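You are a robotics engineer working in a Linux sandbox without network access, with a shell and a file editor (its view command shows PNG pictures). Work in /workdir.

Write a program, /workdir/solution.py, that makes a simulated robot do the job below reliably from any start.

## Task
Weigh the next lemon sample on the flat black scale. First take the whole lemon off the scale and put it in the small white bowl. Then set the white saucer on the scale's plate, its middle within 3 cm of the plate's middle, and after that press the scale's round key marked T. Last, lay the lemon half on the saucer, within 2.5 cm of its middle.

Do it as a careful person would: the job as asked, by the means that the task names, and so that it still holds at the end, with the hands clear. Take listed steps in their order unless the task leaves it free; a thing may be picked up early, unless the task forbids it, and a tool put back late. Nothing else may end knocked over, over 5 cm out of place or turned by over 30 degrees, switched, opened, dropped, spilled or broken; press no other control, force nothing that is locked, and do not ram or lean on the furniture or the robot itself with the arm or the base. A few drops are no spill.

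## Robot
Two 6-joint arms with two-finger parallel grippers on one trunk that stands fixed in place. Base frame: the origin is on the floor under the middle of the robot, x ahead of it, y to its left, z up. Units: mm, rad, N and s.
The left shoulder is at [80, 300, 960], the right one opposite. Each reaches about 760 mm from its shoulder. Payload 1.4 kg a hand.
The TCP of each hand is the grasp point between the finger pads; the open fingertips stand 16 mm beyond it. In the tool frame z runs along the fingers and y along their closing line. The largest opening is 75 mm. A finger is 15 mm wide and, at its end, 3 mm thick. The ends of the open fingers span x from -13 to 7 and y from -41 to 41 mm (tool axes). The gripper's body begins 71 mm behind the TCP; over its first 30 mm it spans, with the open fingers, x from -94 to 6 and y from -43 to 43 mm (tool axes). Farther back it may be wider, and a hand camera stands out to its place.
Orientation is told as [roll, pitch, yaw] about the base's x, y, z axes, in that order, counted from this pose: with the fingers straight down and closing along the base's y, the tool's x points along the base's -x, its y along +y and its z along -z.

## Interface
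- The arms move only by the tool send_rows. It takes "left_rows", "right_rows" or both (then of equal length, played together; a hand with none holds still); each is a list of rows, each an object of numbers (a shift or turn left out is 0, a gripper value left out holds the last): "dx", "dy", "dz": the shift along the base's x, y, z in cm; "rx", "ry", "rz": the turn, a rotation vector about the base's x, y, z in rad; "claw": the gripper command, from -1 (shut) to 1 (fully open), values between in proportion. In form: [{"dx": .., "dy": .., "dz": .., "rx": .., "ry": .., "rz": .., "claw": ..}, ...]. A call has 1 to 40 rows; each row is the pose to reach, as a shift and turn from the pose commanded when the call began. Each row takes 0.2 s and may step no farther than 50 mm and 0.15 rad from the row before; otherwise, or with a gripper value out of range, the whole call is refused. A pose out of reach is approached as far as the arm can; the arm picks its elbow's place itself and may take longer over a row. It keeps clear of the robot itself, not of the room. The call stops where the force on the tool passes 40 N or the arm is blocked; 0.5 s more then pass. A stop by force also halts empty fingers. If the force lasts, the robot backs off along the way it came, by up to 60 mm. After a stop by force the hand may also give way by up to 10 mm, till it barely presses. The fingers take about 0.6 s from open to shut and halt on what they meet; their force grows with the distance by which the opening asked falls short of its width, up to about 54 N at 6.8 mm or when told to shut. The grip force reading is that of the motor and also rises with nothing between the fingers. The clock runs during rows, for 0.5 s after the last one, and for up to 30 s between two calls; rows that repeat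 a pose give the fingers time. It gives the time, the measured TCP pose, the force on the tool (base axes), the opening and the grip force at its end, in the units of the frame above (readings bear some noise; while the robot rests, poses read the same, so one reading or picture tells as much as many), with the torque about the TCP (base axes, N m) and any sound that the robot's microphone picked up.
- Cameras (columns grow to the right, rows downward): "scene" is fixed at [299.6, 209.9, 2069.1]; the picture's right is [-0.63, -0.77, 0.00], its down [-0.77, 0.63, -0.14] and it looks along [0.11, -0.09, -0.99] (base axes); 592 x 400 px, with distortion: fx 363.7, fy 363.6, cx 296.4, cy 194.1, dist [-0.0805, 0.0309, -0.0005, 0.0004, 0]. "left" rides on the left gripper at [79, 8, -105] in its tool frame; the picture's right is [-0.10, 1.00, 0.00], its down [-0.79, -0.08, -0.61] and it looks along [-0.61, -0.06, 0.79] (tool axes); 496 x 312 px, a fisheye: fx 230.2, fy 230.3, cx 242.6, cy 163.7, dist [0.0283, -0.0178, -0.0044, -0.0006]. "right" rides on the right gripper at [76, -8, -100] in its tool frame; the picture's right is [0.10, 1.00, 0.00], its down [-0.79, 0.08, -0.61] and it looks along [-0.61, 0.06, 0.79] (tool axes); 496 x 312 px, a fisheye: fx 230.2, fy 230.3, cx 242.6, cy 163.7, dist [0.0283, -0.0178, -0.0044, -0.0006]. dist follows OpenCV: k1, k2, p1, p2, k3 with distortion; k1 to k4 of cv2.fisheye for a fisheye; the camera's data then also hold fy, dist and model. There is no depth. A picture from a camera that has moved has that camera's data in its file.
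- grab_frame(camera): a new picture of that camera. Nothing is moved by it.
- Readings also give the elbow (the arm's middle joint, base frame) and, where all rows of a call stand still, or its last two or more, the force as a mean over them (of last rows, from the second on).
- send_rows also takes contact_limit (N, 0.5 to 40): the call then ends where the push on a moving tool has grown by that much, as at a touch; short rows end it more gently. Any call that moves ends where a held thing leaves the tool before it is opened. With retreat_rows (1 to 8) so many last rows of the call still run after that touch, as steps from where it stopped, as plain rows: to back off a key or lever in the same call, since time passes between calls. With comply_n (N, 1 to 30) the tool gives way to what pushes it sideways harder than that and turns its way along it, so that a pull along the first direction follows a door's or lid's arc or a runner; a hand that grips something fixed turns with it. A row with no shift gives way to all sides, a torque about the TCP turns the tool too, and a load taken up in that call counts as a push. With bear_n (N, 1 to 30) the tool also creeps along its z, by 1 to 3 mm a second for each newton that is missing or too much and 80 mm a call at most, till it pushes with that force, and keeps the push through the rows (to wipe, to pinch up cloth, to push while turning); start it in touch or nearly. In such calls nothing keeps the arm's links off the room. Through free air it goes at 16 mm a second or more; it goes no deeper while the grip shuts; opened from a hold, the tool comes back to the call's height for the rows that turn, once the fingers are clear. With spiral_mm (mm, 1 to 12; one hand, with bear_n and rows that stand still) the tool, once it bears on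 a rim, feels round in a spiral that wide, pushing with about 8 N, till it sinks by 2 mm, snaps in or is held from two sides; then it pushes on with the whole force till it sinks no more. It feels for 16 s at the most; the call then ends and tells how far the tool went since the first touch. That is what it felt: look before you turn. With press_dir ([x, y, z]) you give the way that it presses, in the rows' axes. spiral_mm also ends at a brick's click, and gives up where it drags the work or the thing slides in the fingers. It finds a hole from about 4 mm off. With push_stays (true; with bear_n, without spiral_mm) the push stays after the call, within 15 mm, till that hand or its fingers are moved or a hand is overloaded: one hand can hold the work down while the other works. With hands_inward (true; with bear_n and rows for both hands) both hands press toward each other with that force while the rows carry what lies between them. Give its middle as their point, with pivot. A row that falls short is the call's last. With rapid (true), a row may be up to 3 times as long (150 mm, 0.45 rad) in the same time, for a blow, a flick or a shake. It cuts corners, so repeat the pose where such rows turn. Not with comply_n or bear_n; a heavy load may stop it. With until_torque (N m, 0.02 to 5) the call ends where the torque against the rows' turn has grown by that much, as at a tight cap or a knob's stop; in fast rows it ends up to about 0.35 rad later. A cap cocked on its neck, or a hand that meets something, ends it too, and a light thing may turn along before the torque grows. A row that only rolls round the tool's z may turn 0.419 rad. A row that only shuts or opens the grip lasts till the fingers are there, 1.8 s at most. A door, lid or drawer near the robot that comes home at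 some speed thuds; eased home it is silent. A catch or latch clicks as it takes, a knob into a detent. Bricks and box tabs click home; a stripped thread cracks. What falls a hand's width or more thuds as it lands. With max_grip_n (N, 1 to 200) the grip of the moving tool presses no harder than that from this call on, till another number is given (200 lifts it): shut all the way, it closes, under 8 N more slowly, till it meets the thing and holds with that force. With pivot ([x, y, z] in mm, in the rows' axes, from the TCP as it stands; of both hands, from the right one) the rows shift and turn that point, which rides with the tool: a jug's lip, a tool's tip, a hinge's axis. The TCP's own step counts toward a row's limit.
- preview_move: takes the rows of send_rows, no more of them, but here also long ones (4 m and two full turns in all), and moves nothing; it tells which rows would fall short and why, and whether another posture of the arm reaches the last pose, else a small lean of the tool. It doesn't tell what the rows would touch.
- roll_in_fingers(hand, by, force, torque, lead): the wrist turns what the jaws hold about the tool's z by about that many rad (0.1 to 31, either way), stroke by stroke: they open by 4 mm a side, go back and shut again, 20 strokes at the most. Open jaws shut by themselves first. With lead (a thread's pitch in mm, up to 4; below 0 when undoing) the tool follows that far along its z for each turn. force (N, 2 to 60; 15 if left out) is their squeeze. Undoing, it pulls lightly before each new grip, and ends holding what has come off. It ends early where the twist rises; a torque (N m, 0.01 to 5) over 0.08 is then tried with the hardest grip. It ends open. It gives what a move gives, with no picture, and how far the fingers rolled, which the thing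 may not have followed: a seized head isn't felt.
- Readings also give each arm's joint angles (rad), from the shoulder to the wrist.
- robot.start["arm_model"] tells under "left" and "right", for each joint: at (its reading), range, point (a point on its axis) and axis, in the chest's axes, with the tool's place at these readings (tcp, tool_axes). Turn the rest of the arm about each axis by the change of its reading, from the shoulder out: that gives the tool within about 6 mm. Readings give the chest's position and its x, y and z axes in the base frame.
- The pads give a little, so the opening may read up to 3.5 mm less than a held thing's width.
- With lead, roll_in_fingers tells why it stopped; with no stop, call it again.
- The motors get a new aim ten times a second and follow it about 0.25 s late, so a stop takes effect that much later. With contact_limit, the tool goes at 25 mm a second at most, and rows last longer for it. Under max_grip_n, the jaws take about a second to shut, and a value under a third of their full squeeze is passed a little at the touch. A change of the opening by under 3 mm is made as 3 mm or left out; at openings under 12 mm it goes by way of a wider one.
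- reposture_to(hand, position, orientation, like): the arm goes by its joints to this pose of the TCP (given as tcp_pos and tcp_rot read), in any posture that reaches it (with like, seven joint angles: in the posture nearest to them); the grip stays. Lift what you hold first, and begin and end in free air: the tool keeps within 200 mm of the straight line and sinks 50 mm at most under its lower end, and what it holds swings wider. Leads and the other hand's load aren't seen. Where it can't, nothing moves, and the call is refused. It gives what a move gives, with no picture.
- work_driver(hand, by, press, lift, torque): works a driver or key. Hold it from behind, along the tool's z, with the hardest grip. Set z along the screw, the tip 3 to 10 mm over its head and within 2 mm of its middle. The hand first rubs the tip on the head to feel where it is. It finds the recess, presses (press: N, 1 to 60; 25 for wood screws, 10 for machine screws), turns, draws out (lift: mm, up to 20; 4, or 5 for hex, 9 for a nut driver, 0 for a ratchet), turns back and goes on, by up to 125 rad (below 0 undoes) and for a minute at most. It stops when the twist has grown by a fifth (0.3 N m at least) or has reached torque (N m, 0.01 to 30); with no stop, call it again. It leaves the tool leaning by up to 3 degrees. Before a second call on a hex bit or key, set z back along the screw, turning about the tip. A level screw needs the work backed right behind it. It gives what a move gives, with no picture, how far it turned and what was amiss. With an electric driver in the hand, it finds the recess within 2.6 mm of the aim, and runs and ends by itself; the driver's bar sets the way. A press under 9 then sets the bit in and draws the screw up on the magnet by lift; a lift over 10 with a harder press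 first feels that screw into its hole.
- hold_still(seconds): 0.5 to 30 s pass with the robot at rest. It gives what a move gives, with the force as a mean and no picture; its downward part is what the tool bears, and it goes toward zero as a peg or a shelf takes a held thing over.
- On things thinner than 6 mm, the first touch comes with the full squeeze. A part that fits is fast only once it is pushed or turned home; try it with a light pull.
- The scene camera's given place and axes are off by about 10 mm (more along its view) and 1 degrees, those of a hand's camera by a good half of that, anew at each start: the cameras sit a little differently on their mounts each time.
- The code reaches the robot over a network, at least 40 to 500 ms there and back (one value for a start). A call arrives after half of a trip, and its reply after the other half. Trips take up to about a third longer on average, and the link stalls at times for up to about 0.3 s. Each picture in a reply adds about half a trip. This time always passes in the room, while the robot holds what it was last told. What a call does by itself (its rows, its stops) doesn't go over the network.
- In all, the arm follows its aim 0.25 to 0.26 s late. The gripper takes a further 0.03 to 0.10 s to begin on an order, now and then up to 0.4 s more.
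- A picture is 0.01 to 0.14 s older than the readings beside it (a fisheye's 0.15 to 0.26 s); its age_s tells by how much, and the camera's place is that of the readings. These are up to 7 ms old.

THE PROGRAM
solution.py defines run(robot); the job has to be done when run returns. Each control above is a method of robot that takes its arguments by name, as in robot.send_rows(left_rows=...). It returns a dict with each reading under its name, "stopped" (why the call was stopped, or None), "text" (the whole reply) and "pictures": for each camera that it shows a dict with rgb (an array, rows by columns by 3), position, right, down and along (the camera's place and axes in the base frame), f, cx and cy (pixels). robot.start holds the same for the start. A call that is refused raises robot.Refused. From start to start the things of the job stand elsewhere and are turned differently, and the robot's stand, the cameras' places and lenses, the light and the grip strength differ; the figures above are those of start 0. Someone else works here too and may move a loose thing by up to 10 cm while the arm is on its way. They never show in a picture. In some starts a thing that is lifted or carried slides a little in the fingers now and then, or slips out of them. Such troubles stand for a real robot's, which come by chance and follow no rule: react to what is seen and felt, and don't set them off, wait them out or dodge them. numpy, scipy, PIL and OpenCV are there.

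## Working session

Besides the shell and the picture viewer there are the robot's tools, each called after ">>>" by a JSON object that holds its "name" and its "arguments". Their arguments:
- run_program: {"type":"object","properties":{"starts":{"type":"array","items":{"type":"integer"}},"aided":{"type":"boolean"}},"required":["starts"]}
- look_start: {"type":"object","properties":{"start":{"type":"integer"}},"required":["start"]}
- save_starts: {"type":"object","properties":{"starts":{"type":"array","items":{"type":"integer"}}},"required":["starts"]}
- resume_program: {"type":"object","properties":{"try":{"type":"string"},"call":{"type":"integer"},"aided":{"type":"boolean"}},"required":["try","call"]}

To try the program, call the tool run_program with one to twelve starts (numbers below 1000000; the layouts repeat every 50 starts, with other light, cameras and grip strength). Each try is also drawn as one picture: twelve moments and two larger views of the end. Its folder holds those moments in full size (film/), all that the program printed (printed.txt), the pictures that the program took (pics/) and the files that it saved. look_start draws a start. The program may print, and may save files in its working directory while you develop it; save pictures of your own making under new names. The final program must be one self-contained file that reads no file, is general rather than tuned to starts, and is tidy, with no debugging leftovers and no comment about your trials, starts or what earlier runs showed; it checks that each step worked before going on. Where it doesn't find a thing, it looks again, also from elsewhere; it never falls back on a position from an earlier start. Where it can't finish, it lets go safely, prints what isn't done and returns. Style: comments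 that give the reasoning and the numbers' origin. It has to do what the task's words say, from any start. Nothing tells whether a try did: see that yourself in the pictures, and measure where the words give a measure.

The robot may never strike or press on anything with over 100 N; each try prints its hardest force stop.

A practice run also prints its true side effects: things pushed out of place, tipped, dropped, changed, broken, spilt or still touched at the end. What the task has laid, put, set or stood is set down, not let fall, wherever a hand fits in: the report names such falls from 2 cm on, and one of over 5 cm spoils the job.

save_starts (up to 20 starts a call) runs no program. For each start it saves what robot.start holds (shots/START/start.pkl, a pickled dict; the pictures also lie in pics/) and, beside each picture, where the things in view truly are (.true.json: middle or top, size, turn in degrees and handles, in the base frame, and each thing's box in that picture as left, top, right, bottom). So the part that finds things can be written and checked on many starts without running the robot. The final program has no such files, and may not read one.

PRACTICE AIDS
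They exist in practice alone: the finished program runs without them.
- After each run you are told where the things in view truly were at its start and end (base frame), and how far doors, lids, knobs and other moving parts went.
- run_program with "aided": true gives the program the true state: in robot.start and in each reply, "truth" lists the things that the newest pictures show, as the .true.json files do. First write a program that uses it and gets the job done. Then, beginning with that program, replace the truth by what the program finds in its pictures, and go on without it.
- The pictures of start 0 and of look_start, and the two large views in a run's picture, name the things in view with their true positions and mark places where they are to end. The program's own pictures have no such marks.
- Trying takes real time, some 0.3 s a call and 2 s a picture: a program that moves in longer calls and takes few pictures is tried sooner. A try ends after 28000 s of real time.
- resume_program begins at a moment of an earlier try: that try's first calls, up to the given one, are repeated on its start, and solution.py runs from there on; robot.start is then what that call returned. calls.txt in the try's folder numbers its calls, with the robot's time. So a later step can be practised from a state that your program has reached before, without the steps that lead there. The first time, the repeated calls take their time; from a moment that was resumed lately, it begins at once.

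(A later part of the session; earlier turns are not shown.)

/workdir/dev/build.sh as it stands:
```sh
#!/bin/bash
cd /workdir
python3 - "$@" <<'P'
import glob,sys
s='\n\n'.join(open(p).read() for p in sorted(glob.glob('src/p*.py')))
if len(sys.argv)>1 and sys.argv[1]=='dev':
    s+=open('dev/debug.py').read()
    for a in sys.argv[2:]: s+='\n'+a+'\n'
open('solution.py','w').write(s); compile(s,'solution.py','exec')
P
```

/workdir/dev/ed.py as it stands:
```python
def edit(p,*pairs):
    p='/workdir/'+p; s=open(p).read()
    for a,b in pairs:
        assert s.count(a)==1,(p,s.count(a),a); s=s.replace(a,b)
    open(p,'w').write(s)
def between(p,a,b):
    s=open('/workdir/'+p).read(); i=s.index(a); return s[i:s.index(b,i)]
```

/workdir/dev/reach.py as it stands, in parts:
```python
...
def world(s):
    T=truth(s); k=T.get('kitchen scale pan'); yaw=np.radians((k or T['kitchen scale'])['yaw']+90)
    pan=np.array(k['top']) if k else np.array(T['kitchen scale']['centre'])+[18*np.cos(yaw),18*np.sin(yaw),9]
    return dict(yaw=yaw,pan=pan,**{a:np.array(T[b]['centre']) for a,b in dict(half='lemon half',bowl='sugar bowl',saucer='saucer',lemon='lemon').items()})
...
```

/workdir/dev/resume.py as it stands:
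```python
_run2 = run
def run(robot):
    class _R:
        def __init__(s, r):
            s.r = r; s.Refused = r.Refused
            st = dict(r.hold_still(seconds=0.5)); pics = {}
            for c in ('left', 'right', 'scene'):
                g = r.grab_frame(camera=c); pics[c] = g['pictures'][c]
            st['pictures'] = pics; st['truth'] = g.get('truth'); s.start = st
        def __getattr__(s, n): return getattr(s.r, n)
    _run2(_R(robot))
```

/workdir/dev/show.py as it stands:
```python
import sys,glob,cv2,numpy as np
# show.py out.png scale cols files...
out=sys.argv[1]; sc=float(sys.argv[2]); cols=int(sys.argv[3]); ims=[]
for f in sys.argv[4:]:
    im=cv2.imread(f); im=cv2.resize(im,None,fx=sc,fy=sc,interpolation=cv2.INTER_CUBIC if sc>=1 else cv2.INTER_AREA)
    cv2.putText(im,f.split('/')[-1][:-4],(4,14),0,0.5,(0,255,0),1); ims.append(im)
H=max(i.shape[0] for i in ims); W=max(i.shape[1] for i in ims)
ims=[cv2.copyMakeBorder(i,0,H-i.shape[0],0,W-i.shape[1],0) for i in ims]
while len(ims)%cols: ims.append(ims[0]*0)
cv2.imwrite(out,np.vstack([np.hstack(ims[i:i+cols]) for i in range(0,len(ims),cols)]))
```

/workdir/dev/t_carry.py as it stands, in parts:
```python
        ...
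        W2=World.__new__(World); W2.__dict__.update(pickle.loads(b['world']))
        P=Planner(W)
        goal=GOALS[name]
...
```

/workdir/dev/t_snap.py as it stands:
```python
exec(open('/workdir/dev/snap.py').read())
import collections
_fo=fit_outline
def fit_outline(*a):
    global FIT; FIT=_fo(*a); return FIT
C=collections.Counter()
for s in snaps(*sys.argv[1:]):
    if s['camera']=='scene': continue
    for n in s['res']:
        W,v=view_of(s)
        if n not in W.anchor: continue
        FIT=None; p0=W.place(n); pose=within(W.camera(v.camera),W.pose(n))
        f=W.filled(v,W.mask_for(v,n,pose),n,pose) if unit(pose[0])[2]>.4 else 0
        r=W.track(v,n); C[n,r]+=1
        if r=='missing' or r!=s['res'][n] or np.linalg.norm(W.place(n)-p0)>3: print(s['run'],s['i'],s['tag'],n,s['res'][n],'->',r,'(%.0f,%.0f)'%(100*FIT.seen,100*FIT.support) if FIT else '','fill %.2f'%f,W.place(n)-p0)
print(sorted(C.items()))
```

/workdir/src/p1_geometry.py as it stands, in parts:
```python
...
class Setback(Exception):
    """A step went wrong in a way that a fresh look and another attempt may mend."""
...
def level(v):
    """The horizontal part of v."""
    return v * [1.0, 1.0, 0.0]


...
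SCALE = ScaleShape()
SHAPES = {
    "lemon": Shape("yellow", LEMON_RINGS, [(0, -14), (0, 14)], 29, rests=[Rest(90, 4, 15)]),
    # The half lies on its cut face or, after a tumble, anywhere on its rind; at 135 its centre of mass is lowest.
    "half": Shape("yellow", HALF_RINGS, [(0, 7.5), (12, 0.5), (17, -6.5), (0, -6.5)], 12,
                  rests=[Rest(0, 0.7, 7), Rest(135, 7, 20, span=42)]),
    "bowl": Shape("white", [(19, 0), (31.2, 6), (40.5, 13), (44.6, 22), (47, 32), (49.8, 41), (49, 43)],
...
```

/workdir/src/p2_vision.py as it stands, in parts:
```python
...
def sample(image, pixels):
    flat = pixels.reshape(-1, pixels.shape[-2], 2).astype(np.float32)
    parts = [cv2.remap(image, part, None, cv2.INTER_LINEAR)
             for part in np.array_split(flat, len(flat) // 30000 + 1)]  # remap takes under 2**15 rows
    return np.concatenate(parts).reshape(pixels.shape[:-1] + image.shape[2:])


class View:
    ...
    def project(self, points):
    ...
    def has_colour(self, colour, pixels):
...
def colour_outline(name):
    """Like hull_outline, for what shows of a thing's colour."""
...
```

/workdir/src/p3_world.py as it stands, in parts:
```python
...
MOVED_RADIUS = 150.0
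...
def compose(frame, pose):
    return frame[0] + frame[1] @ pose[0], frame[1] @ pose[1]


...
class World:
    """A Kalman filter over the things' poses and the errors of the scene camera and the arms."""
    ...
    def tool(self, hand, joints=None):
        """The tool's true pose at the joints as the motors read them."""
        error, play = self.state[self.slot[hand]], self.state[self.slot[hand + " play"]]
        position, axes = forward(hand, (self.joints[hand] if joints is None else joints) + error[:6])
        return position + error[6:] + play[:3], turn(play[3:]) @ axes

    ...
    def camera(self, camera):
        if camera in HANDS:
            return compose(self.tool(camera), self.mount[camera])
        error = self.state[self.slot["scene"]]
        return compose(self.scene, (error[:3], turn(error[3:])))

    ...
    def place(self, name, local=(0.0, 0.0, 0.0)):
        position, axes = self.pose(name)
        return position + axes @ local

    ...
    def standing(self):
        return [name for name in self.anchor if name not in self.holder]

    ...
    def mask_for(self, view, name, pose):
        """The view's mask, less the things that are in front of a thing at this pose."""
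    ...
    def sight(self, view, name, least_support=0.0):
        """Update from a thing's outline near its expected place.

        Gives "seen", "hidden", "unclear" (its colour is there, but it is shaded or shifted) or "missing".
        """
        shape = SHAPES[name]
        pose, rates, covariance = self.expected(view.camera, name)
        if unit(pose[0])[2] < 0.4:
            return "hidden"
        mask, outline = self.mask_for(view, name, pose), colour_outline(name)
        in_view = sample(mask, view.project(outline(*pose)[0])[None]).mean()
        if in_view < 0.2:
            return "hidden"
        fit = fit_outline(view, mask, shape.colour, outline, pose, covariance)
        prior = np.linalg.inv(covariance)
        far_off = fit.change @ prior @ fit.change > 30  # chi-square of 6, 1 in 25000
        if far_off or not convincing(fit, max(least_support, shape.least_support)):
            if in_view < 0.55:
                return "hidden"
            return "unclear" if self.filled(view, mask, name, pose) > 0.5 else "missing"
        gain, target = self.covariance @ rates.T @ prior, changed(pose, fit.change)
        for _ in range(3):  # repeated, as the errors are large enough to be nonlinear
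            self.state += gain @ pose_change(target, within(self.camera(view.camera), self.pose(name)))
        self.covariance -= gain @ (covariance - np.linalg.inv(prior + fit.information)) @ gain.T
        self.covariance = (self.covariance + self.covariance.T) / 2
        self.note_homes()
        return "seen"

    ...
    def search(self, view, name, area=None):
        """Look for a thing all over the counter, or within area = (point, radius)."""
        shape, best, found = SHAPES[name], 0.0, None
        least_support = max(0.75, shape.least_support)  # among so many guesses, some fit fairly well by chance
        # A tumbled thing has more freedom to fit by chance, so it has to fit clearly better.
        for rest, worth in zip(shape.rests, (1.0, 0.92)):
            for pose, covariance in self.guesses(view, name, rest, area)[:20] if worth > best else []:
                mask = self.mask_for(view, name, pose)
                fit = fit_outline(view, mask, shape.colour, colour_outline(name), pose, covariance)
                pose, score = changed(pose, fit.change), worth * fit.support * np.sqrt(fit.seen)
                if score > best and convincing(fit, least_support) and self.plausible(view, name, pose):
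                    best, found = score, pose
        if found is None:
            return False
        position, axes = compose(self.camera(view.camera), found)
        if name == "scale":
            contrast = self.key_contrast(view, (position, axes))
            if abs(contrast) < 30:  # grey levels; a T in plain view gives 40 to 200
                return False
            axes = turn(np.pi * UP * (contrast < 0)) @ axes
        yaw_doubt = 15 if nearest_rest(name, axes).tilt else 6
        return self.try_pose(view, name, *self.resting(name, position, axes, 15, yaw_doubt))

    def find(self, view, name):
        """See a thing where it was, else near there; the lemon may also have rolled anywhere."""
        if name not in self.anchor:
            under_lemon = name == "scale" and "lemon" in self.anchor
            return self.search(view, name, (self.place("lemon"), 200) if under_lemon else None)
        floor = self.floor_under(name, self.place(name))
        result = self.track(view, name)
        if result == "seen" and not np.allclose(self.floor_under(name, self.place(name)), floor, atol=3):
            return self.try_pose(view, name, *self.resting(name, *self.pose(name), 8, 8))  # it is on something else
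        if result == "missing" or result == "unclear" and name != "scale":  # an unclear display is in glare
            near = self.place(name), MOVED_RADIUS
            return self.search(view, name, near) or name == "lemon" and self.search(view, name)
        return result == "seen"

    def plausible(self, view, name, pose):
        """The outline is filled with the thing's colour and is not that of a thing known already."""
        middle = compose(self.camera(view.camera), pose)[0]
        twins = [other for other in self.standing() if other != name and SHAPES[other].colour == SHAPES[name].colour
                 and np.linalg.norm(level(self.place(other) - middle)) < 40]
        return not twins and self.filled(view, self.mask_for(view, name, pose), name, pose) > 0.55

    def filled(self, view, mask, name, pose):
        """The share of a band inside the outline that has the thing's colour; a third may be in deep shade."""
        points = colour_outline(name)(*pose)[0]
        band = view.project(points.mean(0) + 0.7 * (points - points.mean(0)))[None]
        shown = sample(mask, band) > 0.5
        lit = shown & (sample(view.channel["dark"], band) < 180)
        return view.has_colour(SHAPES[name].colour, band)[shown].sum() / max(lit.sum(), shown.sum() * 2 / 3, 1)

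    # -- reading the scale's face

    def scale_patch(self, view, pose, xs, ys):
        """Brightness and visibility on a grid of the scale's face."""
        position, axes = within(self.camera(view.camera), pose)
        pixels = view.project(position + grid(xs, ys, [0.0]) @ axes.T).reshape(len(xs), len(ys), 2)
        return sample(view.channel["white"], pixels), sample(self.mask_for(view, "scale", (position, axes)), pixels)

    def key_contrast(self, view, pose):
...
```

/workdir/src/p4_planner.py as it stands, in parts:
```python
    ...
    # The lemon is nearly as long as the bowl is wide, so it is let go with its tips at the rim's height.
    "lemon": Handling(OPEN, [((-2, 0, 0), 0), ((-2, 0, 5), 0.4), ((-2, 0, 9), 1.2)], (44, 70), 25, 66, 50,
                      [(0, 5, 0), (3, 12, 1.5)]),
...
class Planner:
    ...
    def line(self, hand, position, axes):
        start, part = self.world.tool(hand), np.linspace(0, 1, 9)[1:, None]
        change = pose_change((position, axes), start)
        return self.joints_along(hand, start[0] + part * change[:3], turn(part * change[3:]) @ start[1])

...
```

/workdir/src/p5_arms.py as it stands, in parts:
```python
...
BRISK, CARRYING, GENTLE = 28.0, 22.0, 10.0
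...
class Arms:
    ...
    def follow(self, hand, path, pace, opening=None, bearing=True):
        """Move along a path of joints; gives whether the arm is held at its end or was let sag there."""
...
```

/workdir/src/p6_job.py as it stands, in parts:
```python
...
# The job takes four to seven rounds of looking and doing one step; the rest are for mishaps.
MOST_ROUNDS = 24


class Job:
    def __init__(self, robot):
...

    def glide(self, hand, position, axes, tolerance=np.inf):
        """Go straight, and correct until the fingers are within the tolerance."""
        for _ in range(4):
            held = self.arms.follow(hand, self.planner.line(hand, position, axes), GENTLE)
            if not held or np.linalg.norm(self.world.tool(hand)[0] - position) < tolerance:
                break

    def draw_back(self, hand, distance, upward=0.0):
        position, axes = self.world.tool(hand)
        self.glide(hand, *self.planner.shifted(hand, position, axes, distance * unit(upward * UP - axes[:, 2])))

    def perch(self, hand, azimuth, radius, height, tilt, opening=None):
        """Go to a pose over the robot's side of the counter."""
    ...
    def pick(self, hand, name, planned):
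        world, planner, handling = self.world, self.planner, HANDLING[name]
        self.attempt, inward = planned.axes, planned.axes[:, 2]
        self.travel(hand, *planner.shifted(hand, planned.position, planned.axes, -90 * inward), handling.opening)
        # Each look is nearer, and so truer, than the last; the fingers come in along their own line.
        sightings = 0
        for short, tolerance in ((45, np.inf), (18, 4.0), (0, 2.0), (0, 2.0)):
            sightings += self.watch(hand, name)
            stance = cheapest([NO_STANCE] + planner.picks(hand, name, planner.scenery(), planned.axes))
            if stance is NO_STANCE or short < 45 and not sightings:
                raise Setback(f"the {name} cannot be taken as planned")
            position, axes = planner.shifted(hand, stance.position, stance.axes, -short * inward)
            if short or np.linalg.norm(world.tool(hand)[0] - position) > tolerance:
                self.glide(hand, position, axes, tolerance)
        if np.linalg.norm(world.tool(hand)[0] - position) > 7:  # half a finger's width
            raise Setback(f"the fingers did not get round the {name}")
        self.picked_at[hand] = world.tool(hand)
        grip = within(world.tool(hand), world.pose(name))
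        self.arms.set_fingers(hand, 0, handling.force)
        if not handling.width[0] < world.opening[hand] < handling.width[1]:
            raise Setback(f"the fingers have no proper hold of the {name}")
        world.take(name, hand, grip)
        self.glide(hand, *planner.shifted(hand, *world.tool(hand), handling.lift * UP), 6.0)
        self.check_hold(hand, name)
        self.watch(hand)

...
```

```bash
cd /workdir && cat >> dev/resume.py <<'P'
_find = World.find
def _f2(W, v, n):
    if n == 'scale' and n not in W.anchor and 'saucer' in W.anchor:
        return W.search(v, n, (W.place('saucer'), 200))
    return _find(W, v, n)
World.find = _f2
P
python3 - <<'P'
exec(open('dev/ed.py').read())
edit('src/p4_planner.py',("(44, 70), 25, 66, 50,","(44, 70), 25, 66, 40,"))
edit('src/p3_world.py',("""            under_lemon = name == "scale" and "lemon" in self.anchor
            return self.search(view, name, (self.place("lemon"), 200) if under_lemon else None)
""","""            under_lemon = name == "scale" and "lemon" in self.anchor
            area = (self.place("lemon"), SCALE.plate[0] + MOVED_RADIUS - 30) if under_lemon else None
            return self.search(view, name, area)
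"""))
edit('src/p3_world.py',("""            under_lemon = name == "scale" and "lemon" in self.anchor
            area = (self.place("lemon"), SCALE.plate[0] + MOVED_RADIUS - 30) if under_lemon else None
            return self.search(view, name, area)
""","""            under_lemon = name == "scale" and "lemon" in self.anchor  # the display is 104 mm from the plate's middle
            return self.search(view, name, (self.place("lemon"), 220) if under_lemon else None)
"""))
P
sed -i "s/^        P=Planner(W)/        P=Planner(W)\n        if name=='lemon':\n            p0,a0=W.tool(hand); W.joints[hand]=W.joints_for(hand,p0-10*UP,a0)/" dev/t_carry.py; python3 dev/t_carry.py lemon; dev/build.sh dev "MOST_ROUNDS = 8" "$(cat dev/resume.py)"
```

```text
017_start43 right lemon min clear {'bowl': 6} low start 51 max 51 end 51; fall max 51 end err z 20.8
017_start45 right lemon min clear {'bowl': 11} low start 54 max 57 end 57; fall max 56 end err z 5.4
017_start46 right lemon min clear {'bowl': 12} low start 55 max 58 end 58; fall max 58 end err z 10.1
017_start47 right lemon min clear {'bowl': 11} low start 51 max 59 end 59; fall max 58 end err z 17.7
018_start34 right lemon min clear {'bowl': 9, 'scale': 29} low start 47 max 60 end 60; fall max 57 end err z 5.9
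019_start34 right lemon min clear {'bowl': 12} low start 56 max 60 end 60; fall max 60 end err z 16.1
019_start35 right lemon min clear {'bowl': 12} low start 57 max 58 end 58; fall max 58 end err z 12.3
019_start48 right lemon min clear {'bowl': 11} low start 53 max 58 end 58; fall max 58 end err z 18.1
020_start2 right lemon min clear {'bowl': 11} low start 36 max 63 end 53; fall max 60 end err z 19.3
020_start5 right lemon min clear {'bowl': 13} low start 56 max 61 end 52; fall max 61 end err z 8.1
020_start9 left lemon min clear {'bowl': 12} low start 38 max 67 end 51; fall max 63 end err z 9.2
021_start10 right lemon min clear {'bowl': 7} low start 61 max 61 end 54; fall max 59 end err z 18.8
021_start12 right lemon min clear {'bowl': 10} low start 56 max 66 end 66; fall max 65 end err z 6.4
021_start16 right lemon min clear {'bowl': 10} low start 53 max 59 end 53; fall max 59 end err z 8.3
021_start3 right lemon min clear {'bowl': 6} low start 57 max 57 end 51; fall max 55 end err z 13.7
021_start4 right lemon min clear {'bowl': 14} low start 60 max 64 end 51; fall max 62 end err z 7.4
021_start7 right lemon min clear {'bowl': 7} low start 59 max 59 end 55; fall max 59 end err z 16.2
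```

>>> {"name": "resume_program", "arguments": {"try": "022_start311", "call": 103, "aided": true}}

```text
start 311: the program ran to its end; ended at 682 s after 176 calls; force stops 1, the hardest at 80 N; side effects: sugar bowl was pushed out of place; picture: runs/024_start311/film.png
truly, at the start (base frame, mm): lemon middle [521.0, -534.0, 966.0]; sugar bowl middle [410.0, -721.0, 941.0], turned -135.0 degrees; saucer middle [593.0, -286.0, 930.0], turned 98.0 degrees; kitchen scale pan top [529.0, -529.0, 938.0], turned -135.0 degrees; kitchen scale tare button middle [416.0, -494.0, 939.0], slid to -0.0 (shut 0.0, open 2.0); lemon half middle [260.0, -605.0, 939.0], turned 99.0 degrees; kitchen scale middle [516.0, -516.0, 929.0], turned -135.0 degrees
truly, at the end (base frame, mm): lemon middle [493.0, -408.0, 976.0]; sugar bowl middle [499.0, -416.0, 959.0], turned -167.0 degrees; saucer middle [523.0, -533.0, 948.0], turned 78.0 degrees; kitchen scale pan top [529.0, -529.0, 938.0], turned -135.0 degrees; kitchen scale tare button middle [416.0, -494.0, 939.0], slid to -0.0 (shut 0.0, open 2.0); lemon half middle [518.0, -536.0, 963.0], turned 6.0 degrees; kitchen scale middle [516.0, -516.0, 929.0], turned -135.0 degrees
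truly, parts that move: kitchen scale tare button slides from 0 (shut) to 2 (open) mm: -0 at the start, -0 to 2 on the way, -0 at the end; blender start key slides from 0 (shut) to 4 (open) mm: -0 at the start, -0 to -0 on the way, -0 at the end
Setback: the right arm was stopped: stopped in row 3 (right hand): the force on the tool passed its limit at 80 N (the readings are from after the stop); the commanded pose is now the measured one.
Setback: the lemon is not as it was.
Setback: the lemon cannot be taken as planned.
Setback: the lemon cannot be taken as planned.
Setback: the fingers did not get round the lemon.
```

```bash
cd /workdir && cut -c1-230 runs/024_start311/trace.txt | head -90
```

```text
[  0.0] PREPARE  
[  0.0]   search scene saucer True [ 492.  -534.7  934. ]
[  0.0]   search scene bowl False 
[  0.0]   search scene lemon True [ 372.9 -723.4  951.1]
[  0.0]   search scene half True [ 240.3 -673.3  954.7]
[  0.0]   search scene scale True [ 421.8 -458.9  938. ]
[  0.0]   view 0 scene saucer:s(100,100)[-34.1  -3.8  -1.9] lemon:s(100,100)[-33.2  -2.8  -2.8] half:s(100,100)[-34.6   1.9  10.5] scale:s(100,100)[-33.3  -3.5   0. ]
[252.8]   travel left [ 260.  300. 1040.] err [ 0.  -0.4 -0.7]
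[254.5]   travel right [ 260. -300. 1040.] err [-1.1  1.   0.1]
[260.9]   travel left [ 197.7   11.1 1115. ] err [-0.5  0.1  0.2]
[260.9]   calibrate left True support 0.94 [-0.8  0.8  7.4]
[260.9]   view 1 left saucer:s(100,100)[-31.9  -6.    2. ] lemon:h half:s(100,70)[-32.9  -0.2   6.1] scale:s(100,88)[-29.9  -5.1   0. ]
[267.3]   travel left [ 260.  300. 1040.] err [ 0.7  0.3 -0.3]
[271.5]   travel right [ 352.9 -428.8 1115. ] err [-2.2 -1.5 -2.6]
[271.5]   calibrate right True support 0.97 [0.5 3.4 1. ]
[271.5]   view 2 right saucer:s(100,100)[-23.7  -7.3   1.4] lemon:U(100,43)[-23.5  -5.5  -2.1] half:h scale:s(45,100)[-21.4  -6.3  -0. ]
[276.2]   travel right [ 260. -300. 1040.] err [ 1.7  2.3 -0.3]
[276.2] SURVEY  
[276.2]   search scene bowl False 
[276.2]   view 3 scene saucer:s(100,100)[-24.   -7.2   1.5] lemon:s(100,98)[-23.   -6.2  -6.8] half:s(100,100)[-24.4   0.1   8.1] scale:s(100,100)[-21.7  -6.4   0. ]
[276.2]   search left bowl True [ 493.7 -430.4  938. ]
[276.2]   view 4 left bowl:s(54,77)[ 83.7 290.7  18.5]
[276.2] PICK RIGHT LEMON c1.2 [ 379.6 -723.6  949.6] tilt30 side-1 roll-27 spare24
[287.2]   travel right [ 352.4 -687.7 1027.5] err [-5.5 -3.   0.3]
[287.2]   view 5 right saucer:s(100,100)[-22.   -4.9   0.7] half:h scale:h(18,100) bowl:h(21,0) lemon:s(100,66)[-21.   -2.9   0.4]
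[290.3]   glide right [ 369.7 -704.3  991.4] err [ 0.5  0.7 -0. ] [-0.1 -0.3  0.1] F [-1.2, 0.7, 1.4]
[290.3]   view 6 right saucer:s(79,100)[-21.7  -4.7   0.7] half:h scale:h bowl:h lemon:s(100,62)[-19.9  -2.6   0.8]
[298.5]   glide right [ 379.  -714.8  967.5] err [6.5 0.8 7.3] [-0.6 -1.3  0.8] F [1.2, 2.2, 11.1]
[298.5]   search right lemon False 
[298.5]   view 7 right saucer:s(70,95)[-21.5  -4.5   0.6] half:h scale:h bowl:h lemon:U(100,27)[-29.9  -4.3  -5.5]
[298.5]   view 8 scene lemon:h
[312.2]   !! stopped in row 3 (right hand): the force on the tool passed its limit at 80 N (the readings are from after the stop); the commanded pose is now the measured one ['stopped in row 3 (right hand): the force on the tool p
[312.2] SETBACK the right arm was stopped: stopped in row 3 (right hand): the force on the tool passed its limit at 80 N (the readings are from after the stop); the commanded pose is now the measured one
[312.2] RECOVER  
[314.7]   fingers right 75.0 -> 74.8 force 0.2
[317.8]   glide right [ 368.6 -711.1  994.8] err [ -2.5   2.3 -11.1] [ 1.1  1.4 -0.1] F [4.2, -4.4, 1.5]
[324.2]   travel right [ 260. -300. 1040.] err [-1.   2.7  1.5]
[324.2] SURVEY  
[324.2]   search scene bowl False 
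[324.2]   search scene lemon True [ 391.6 -781.7  948.8]
[324.2]   view 9 scene saucer:s(82,100)[-21.5  -5.1   0.8] bowl:M(100,25)[ 76.  342.4  18.5] lemon:s(100,96)[-19.4  -4.5  -4.2] half:s(100,100)[-21.6   0.8   6.2] scale:s(68,100)[-19.8  -4.7   0. ]
[324.2]   view 10 left bowl:s(54,73)[ 74.2 345.4  18.5]
[324.2] PICK RIGHT LEMON c1.5 [ 390.5 -781.1  947.3] tilt48 side29 roll-32 spare21
[332.9]   travel right [ 326.9 -760.5 1007.5] err [-4.4 -5.1  4.1]
[332.9]   search right lemon False 
[332.9]   view 11 right saucer:s(100,100)[-21.   -5.4   0.7] half:h(34,74) scale:h bowl:h(23,23) lemon:M(100,52)[-19.2  -4.7  -4.2]
[332.9] SETBACK the lemon is not as it was
[332.9]   view 12 scene lemon:s(59,97)[-20.5  -4.6  -4.2]
[332.9] RECOVER  
[342.7]   travel right [ 260. -300. 1040.] err [-1.4  3.7 -4.2]
[342.7] SURVEY  
[342.7]   search scene bowl False 
[342.7]   view 13 scene saucer:s(84,100)[-21.1  -5.9   0.9] bowl:M(100,23)[ 74.4 345.7  18.5] lemon:s(100,98)[-19.5  -5.3  -4.3] half:s(100,100)[-21.3   0.2   6.6] scale:s(68,100)[-19.4  -5.5   0. ]
[342.7]   view 14 left bowl:s(54,80)[ 73.  347.9  18.5]
[342.7] PICK RIGHT LEMON c3.4 [ 387.5 -780.4  951.6] tilt39 side7 roll-48 spare26
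[351.3]   travel right [ 344.4 -743.6 1021.6] err [-3.8 -1.8 -0.5]
[351.3]   search right lemon False 
[351.3]   view 15 right saucer:s(89,94)[-20.9  -5.8   0.8] half:s(41,87)[-21.2  -0.1   5. ] scale:s(54,100)[-19.2  -5.3   0. ] bowl:h(36,10) lemon:U(100,48)[-19.4  -5.2  -4.3]
[351.3]   view 16 scene lemon:h
[356.1]   glide right [ 365.9 -762.   986.6] err [0.8 1.  6.8] [-0.1 -0.6 -0.1] F [-4.3, 5.6, -1.3]
[356.1]   search right lemon False 
[356.1]   view 17 right saucer:s(88,90)[-21.   -5.8   0.8] half:h scale:h bowl:h lemon:U(100,59)[-21.4  -3.3  -4.3]
[356.1] SETBACK the lemon cannot be taken as planned
[356.1]   view 18 scene lemon:h
[356.1] RECOVER  
[366.7]   travel right [ 260. -300. 1040.] err [ 3.   2.3 -4.9]
[366.7] SURVEY  
[366.7]   search scene bowl False 
[366.7]   view 19 scene saucer:s(86,100)[-21.1  -6.    0.9] bowl:M(100,21)[ 69.  350.8  18.5] lemon:s(100,96)[-20.1  -4.9  -4.3] half:s(100,100)[-21.2  -0.4   4.8] scale:s(66,100)[-19.5  -5.5   0. ]
[366.7]   view 20 left bowl:s(54,80)[ 68.1 352.4  18.5]
[366.7] PICK RIGHT LEMON c4.9 [ 390.5 -779.9  951.3] tilt42 side-15 roll-14 spare18
[375.1]   travel right [ 370.4 -723.1 1018.1] err [-3.5  0.2  0.5]
[375.1]   search right lemon False 
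[375.1]   view 21 right saucer:h half:h scale:h bowl:h lemon:U(100,61)[-20.   -4.9  -4.3]
[375.1]   view 22 scene lemon:h
[380.3]   glide right [ 380.4 -751.6  984.7] err [3.  1.6 4.6] [ 0.  -0.3  0.3] F [-4.7, 6.9, -1.7]
[380.3]   search right lemon False 
[380.3]   view 23 right saucer:h half:h scale:h bowl:h lemon:U(100,59)[-20.   -3.9  -4.3]
[380.3] SETBACK the lemon cannot be taken as planned
[380.3]   view 24 scene lemon:h
[380.3] RECOVER  
[384.9]   fingers right 75.0 -> 74.8 force 0.5
[387.9]   glide right [ 372.1 -718.8 1026.7] err [-1.4 -3.1 -9.6] [ 0.5  1.  -0.1] F [2.8, -3.8, 0.3]
[394.2]   travel right [ 260. -300. 1040.] err [-1.5  1.2 -1.2]
[394.2] SURVEY  
[394.2]   search scene bowl False 
[394.2]   view 25 scene saucer:s(86,100)[-21.1  -6.2   0.9] bowl:M(100,21)[ 68.1 353.5  18.5] lemon:s(100,98)[-19.6  -5.1  -4.3] half:s(100,100)[-21.1  -0.6   4.9] scale:s(66,100)[-19.5  -5.9   0. ]
[394.2]   view 26 left bowl:s(54,80)[ 67.2 355.   18.5]
[394.2] PICK RIGHT LEMON c5.6 [ 394.5 -780.3  956.5] tilt30 side-13 roll110 spare21
[410.2]   travel right [ 385.2 -736.3 1034.4] err [-5.2 -2.4  2. ]
```

View /workdir/runs/024_start311/film.png

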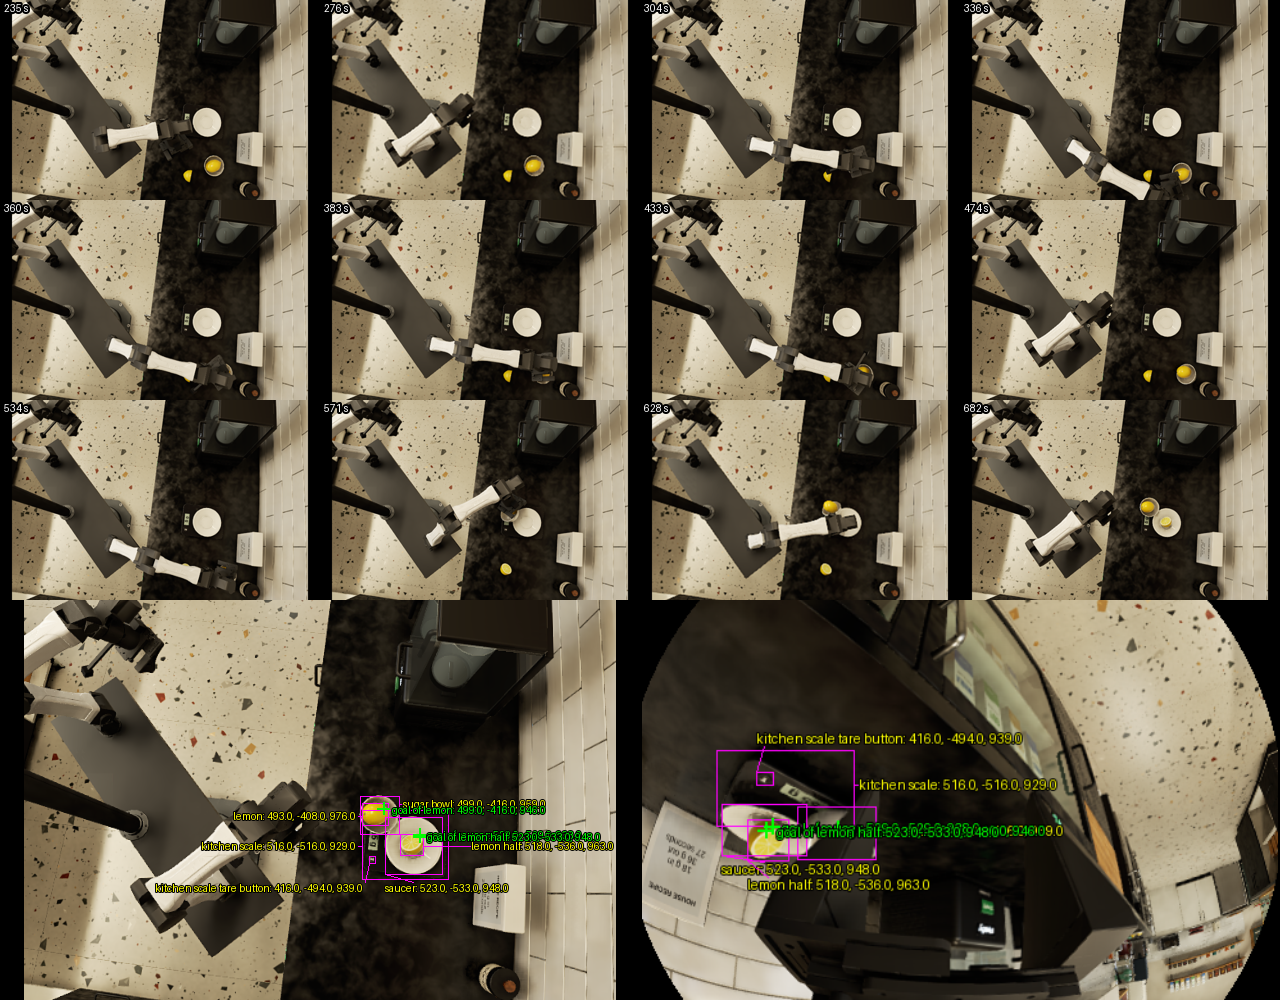

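```bash
cd /workdir && python3 - <<'P'
import glob,re,numpy as np,collections
rows=collections.defaultdict(list)
for d in sorted(glob.glob('runs/01[3-9]_*')+glob.glob('runs/02[01]_*')):
    tag=''; k=0; shut=False
    try: L=open(d+'/trace.txt').read().split('\n')
    except: continue
    for l in L:
        m=re.match(r'\[[ \d.]+\] ([A-Z_]+) ?(\w*) ?(\w*)',l)
        if m: tag=m.group(1)+' '+m.group(3); k=0; shut=False; continue
        if 'fingers' in l: shut=True
        m=re.search(r'glide \w+ \[.*?\] err \[(.*?)\] \[.*?\] F \[(.*?)\]',l)
        if m:
            e=np.linalg.norm(np.array(m.group(1).split(),float)); F=np.linalg.norm(np.array(m.group(2).split(','),float))
            rows[tag,'after' if shut else k].append((e,F,d[5:])); k+=1
for key,v in sorted(rows.items(),key=str):
    e=np.array([x[0] for x in v]); F=np.array([x[1] for x in v])
    print(key,len(v),'err med %.1f top'%np.median(e),np.sort(e)[-4:].round(1),'F med %.1f top'%np.median(F),np.sort(F)[-4:].round(0),v[e.argmax()][2],v[F.argmax()][2])
P
python3 dev/show.py v/a.png 1.3 2 runs/024_start311/ann_004.jpg runs/024_start311/ann_003.jpg; cat dev/t_scene.py; ls shots | wc -l
```

```text
('LET_GO HALF', 'after') 44 err med 4.1 top [ 8.1  9.3  9.3 12.2] F med 2.5 top [ 7.  7.  8. 14.] 021_start4 020_start5
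('LET_GO LEMON', 'after') 45 err med 2.7 top [ 6.   6.   6.4 11. ] F med 2.6 top [4. 5. 6. 7.] 015_start34 014_start32
('LET_GO SAUCER', 'after') 45 err med 2.2 top [4.2 4.3 4.3 7.9] F med 4.0 top [5. 5. 5. 5.] 017_start34 014_start21
('PICK HALF', 'after') 58 err med 3.1 top [5.4 5.5 5.8 7.1] F med 3.2 top [10. 10. 13. 15.] 021_start7 013_start10
('PICK HALF', 0) 71 err med 1.7 top [3.3 4.1 4.2 6. ] F med 3.0 top [8. 8. 8. 8.] 021_start12 014_start48
('PICK HALF', 1) 60 err med 1.7 top [3.3 3.3 3.4 3.9] F med 3.8 top [ 9.  9.  9. 11.] 013_start21 017_start46
('PICK HALF', 2) 60 err med 1.3 top [2.  2.  2.8 2.8] F med 4.3 top [8. 9. 9. 9.] 013_start23 014_start48
('PICK HALF', 3) 8 err med 1.4 top [1.4 1.6 1.7 1.7] F med 3.2 top [4. 6. 8. 9.] 014_start48 014_start14
('PICK LEMON', 'after') 48 err med 3.6 top [5.8 5.9 8.7 9.8] F med 4.0 top [10. 10. 10. 14.] 018_start34 014_start14
('PICK LEMON', 0) 50 err med 1.9 top [3.9 4.2 4.4 4.4] F med 6.3 top [8. 8. 9. 9.] 020_start13 015_start34
('PICK LEMON', 1) 50 err med 1.8 top [ 3.5  3.8  6.4 10.2] F med 6.6 top [ 9.  9.  9. 10.] 014_start32 019_start35
('PICK LEMON', 2) 50 err med 1.4 top [3.9 4.2 4.4 5.2] F med 7.4 top [ 9.  9. 10. 15.] 015_start30 020_start2
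('PICK LEMON', 3) 12 err med 1.7 top [1.7 1.9 2.9 6.4] F med 5.5 top [ 7.  7.  8. 10.] 013_start16 015_start34
('PICK SAUCER', 'after') 50 err med 2.5 top [ 5.4  5.7  6.  17.9] F med 4.1 top [ 6.  7.  8. 13.] 018_start34 013_start16
('PICK SAUCER', 0) 57 err med 2.3 top [ 7.2  7.7  8.  29.2] F med 3.3 top [5. 5. 7. 7.] 020_start9 013_start16
('PICK SAUCER', 1) 53 err med 1.1 top [ 3.   3.3 16.6 46.2] F med 3.6 top [6. 6. 7. 8.] 020_start9 013_start16
('PICK SAUCER', 2) 52 err med 1.1 top [ 1.9  1.9  2.  34.6] F med 3.7 top [7. 8. 9. 9.] 013_start17 013_start16
('PICK SAUCER', 3) 2 err med 17.9 top [ 1.5 34.3] F med 3.8 top [2. 5.] 013_start17 013_start17
('PREPARE ', 0) 30 err med 1.2 top [2.4 2.6 2.7 5.8] F med 3.8 top [4. 5. 5. 5.] 020_start9 019_start48
('PREPARE ', 1) 29 err med 1.4 top [2.1 2.3 2.3 2.4] F med 3.7 top [4. 5. 5. 5.] 014_start32 020_start5
('PUT HALF', 0) 44 err med 3.2 top [6.2 6.6 7.  7.1] F med 7.3 top [13. 15. 15. 16.] 020_start2 021_start3
('PUT HALF', 1) 44 err med 2.0 top [ 3.8  3.9  4.1 11.5] F med 5.9 top [10. 10. 11. 11.] 018_start34 013_start14
('PUT LEMON', 0) 45 err med 2.9 top [ 7.   7.7  8.8 11.3] F med 5.6 top [ 9.  9. 10. 11.] 015_start34 021_start16
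('PUT LEMON', 1) 45 err med 1.8 top [3.8 3.9 3.9 4. ] F med 4.1 top [ 9.  9.  9. 16.] 014_start21 013_start19
('PUT SAUCER', 0) 45 err med 1.6 top [ 4.6  4.7  5.  18.2] F med 3.8 top [5. 6. 6. 6.] 018_start34 013_start10
('PUT SAUCER', 1) 45 err med 1.7 top [2.9 2.9 3.2 7.1] F med 1.0 top [2. 3. 4. 8.] 018_start34 017_start34
('RECOVER ', 'after') 26 err med 3.9 top [ 8.  13.3 16.  16. ] F med 3.3 top [6. 6. 6. 7.] 013_start21 021_start16
('TARE ', 0) 47 err med 1.9 top [ 3.6  3.6  3.9 10. ] F med 3.6 top [ 8.  8.  9. 10.] 014_start32 015_start36
('TARE ', 1) 47 err med 1.6 top [4.5 4.7 5.  6.1] F med 5.6 top [8. 8. 8. 9.] 015_start36 015_start30
exec(open('/workdir/dev/lib.py').read())
for s in map(int,sys.argv[1:]):
    d=TT.load(s); T=TT.truth(s); W=World(d); t=time.time(); v=W.new_view('scene',d['pictures']['scene']); out=[]
    for n in SEARCH_ORDER: W.find(v,n)
    E={n:(W.place(n)-T[N[n]]['centre'])[:2] for n in N if n in W.anchor}
    if 'scale' in W.anchor: E['key']=(W.place('scale',SCALE.key)-T['kitchen scale tare button']['centre'])[:2]
    m=np.median(list(E.values()),0); worst=max(np.linalg.norm(e-m) for e in E.values())
    if len(E)<5 or worst>15: print(s,'%.1fs'%(time.time()-t),'off',m,'worst %.0f'%worst,'MISSING' if len(E)<5 else '',set(SHAPES)-set(W.anchor) or '',{k:e-m for k,e in E.items()} if worst>15 else '')
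50
```

View /workdir/v/a.png

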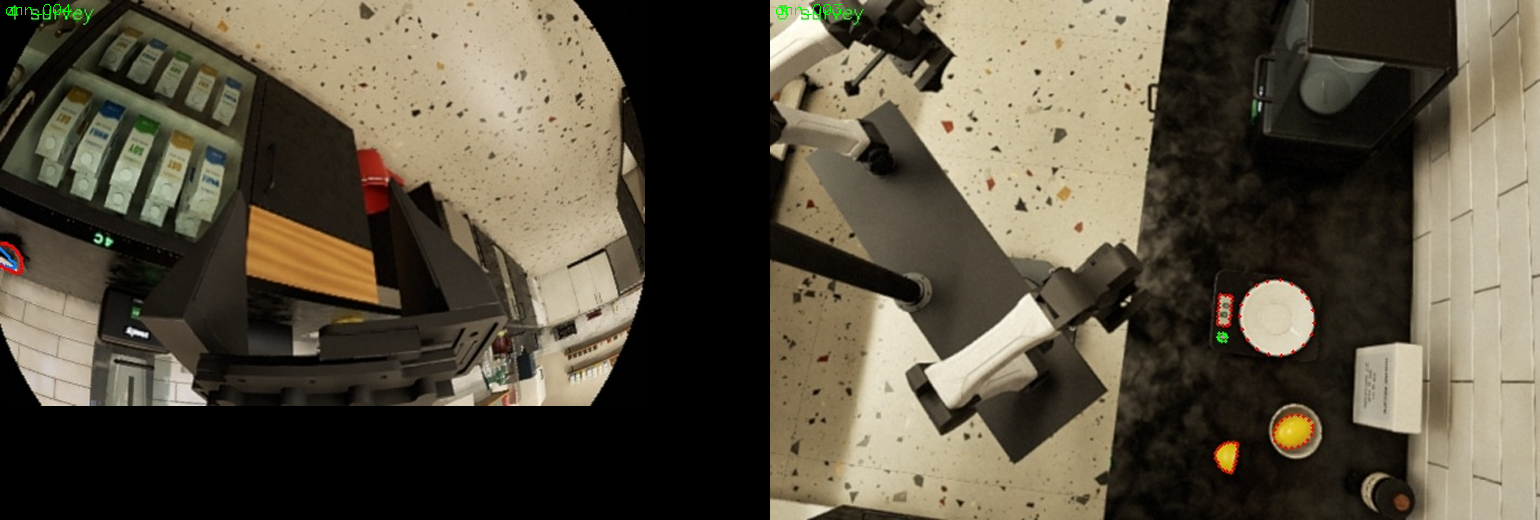

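```bash
cd /workdir && python3 - <<'P'
exec(open('dev/ed.py').read())
edit('src/p4_planner.py',("(44, 70), 25, 66, 40,","(44, 70), 25, 66, 50,"))
edit('src/p3_world.py',
("""        shape, best, found = SHAPES[name], 0.0, None
        least_support = max(0.75, shape.least_support)  # among so many guesses, some fit fairly well by chance
""","""        # Among so many guesses some fit fairly well by chance, above all where half the outline is cut off.
        shape, best, found = SHAPES[name], 0.62, None
        least_support = max(0.75, shape.least_support)
"""),
(between('src/p3_world.py',"    def plausible","    # -- reading the scale's face"),
'''    def plausible(self, view, name, pose):
        """The outline is filled with the thing's colour, or is a dish with fruit in it, and is no known thing's."""
        shape, middle = SHAPES[name], compose(self.camera(view.camera), pose)[0]
        for other in set(self.standing()) - {name}:
            nearest = 40 if "scale" in (name, other) else shape.radius + SHAPES[other].radius - 15
            if SHAPES[other].colour == shape.colour and np.linalg.norm(level(self.place(other) - middle)) < nearest:
                return False
        if name == "bowl" and self.filled(view, view.mask, name, pose, "yellow", 0.3) > 0.55:
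            return True
        return self.filled(view, self.mask_for(view, name, pose), name, pose, shape.colour) > 0.55

    def filled(self, view, mask, name, pose, colour, size=0.7):
        """The share of a shrunk outline that has a colour; a third of it may be in deep shade."""
        points = colour_outline(name)(*pose)[0]
        band = view.project(points.mean(0) + size * (points - points.mean(0)))[None]
        shown = sample(mask, band) > 0.5
        lit = shown & (sample(view.channel["dark"], band) < 180)
        return view.has_colour(colour, band)[shown].sum() / max(lit.sum(), shown.sum() * 2 / 3, 1)

'''),
("""self.filled(view, mask, name, pose) > 0.5 else""","""self.filled(view, mask, name, pose, shape.colour) > 0.5 else"""),
("or is a dish with fruit in it, and is no known thing's","or is the bowl with fruit in it, and is no other thing's"))
edit('src/p6_job.py',
(between('src/p6_job.py',"    def glide","    def draw_back"),
'''    def glide(self, hand, position, axes, tolerance=np.inf):
        """Go straight, and correct until the fingers are within the tolerance; gives how far off they are."""
        miss = np.inf
        for _ in range(4):
            held = self.arms.follow(hand, self.planner.line(hand, position, axes), GENTLE)
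            before, miss = miss, np.linalg.norm(self.world.tool(hand)[0] - position)
            # Where a large miss will not shrink, something is in the way, and correcting would only push on it.
            if not held or miss < tolerance or miss > max(LARGE_MISS, 0.7 * before):
                break
        return miss

'''),
("""MOST_ROUNDS = 24
""","""MOST_ROUNDS = 24
# More than friction holds a corrected hand off by, and half a finger's width.
LARGE_MISS = 7.0
"""),
("""                self.glide(hand, position, axes, tolerance)
        if np.linalg.norm(world.tool(hand)[0] - position) > 7:  # half a finger's width
            raise Setback(f"the fingers did not get round the {name}")
""","""                if self.glide(hand, position, axes, tolerance) > max(LARGE_MISS, tolerance):
                    raise Setback(f"the fingers did not get round the {name}")
"""))
P
sed -i 's/n,pose),n,pose) if/n,pose),n,pose,SHAPES[n].colour) if/' dev/t_snap.py
awk 'length>120 {print FILENAME":"FNR": "length}' src/*.py; dev/build.sh dev "MOST_ROUNDS = 8" "$(cat dev/resume.py)"
```

```text
(no output)
```

>>> {"name": "resume_program", "arguments": {"try": "022_start311", "call": 103, "aided": true}}

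```text
start 311: the program ran to its end; ended at 342 s after 47 calls; force stops 0; side effects: none; picture: runs/025_start311/film.png
truly, at the start (base frame, mm): lemon middle [521.0, -534.0, 966.0]; sugar bowl middle [410.0, -721.0, 941.0], turned -135.0 degrees; saucer middle [593.0, -286.0, 930.0], turned 98.0 degrees; kitchen scale pan top [529.0, -529.0, 938.0], turned -135.0 degrees; kitchen scale tare button middle [416.0, -494.0, 939.0], slid to -0.0 (shut 0.0, open 2.0); lemon half middle [260.0, -605.0, 939.0], turned 99.0 degrees; kitchen scale middle [516.0, -516.0, 929.0], turned -135.0 degrees
truly, at the end (base frame, mm): lemon middle [406.0, -720.0, 953.0]; sugar bowl middle [410.0, -721.0, 941.0], turned -135.0 degrees; saucer middle [526.0, -532.0, 948.0], turned 78.0 degrees; kitchen scale pan top [529.0, -529.0, 938.0], turned -135.0 degrees; kitchen scale tare button middle [416.0, -494.0, 939.0], slid to -0.0 (shut 0.0, open 2.0); lemon half middle [526.0, -535.0, 963.0], turned -14.0 degrees; kitchen scale middle [516.0, -516.0, 929.0], turned -135.0 degrees
truly, parts that move: kitchen scale tare button slides from 0 (shut) to 2 (open) mm: -0 at the start, -0 to 2 on the way, -0 at the end; blender start key slides from 0 (shut) to 4 (open) mm: -0 at the start, -0 to -0 on the way, -0 at the end
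```

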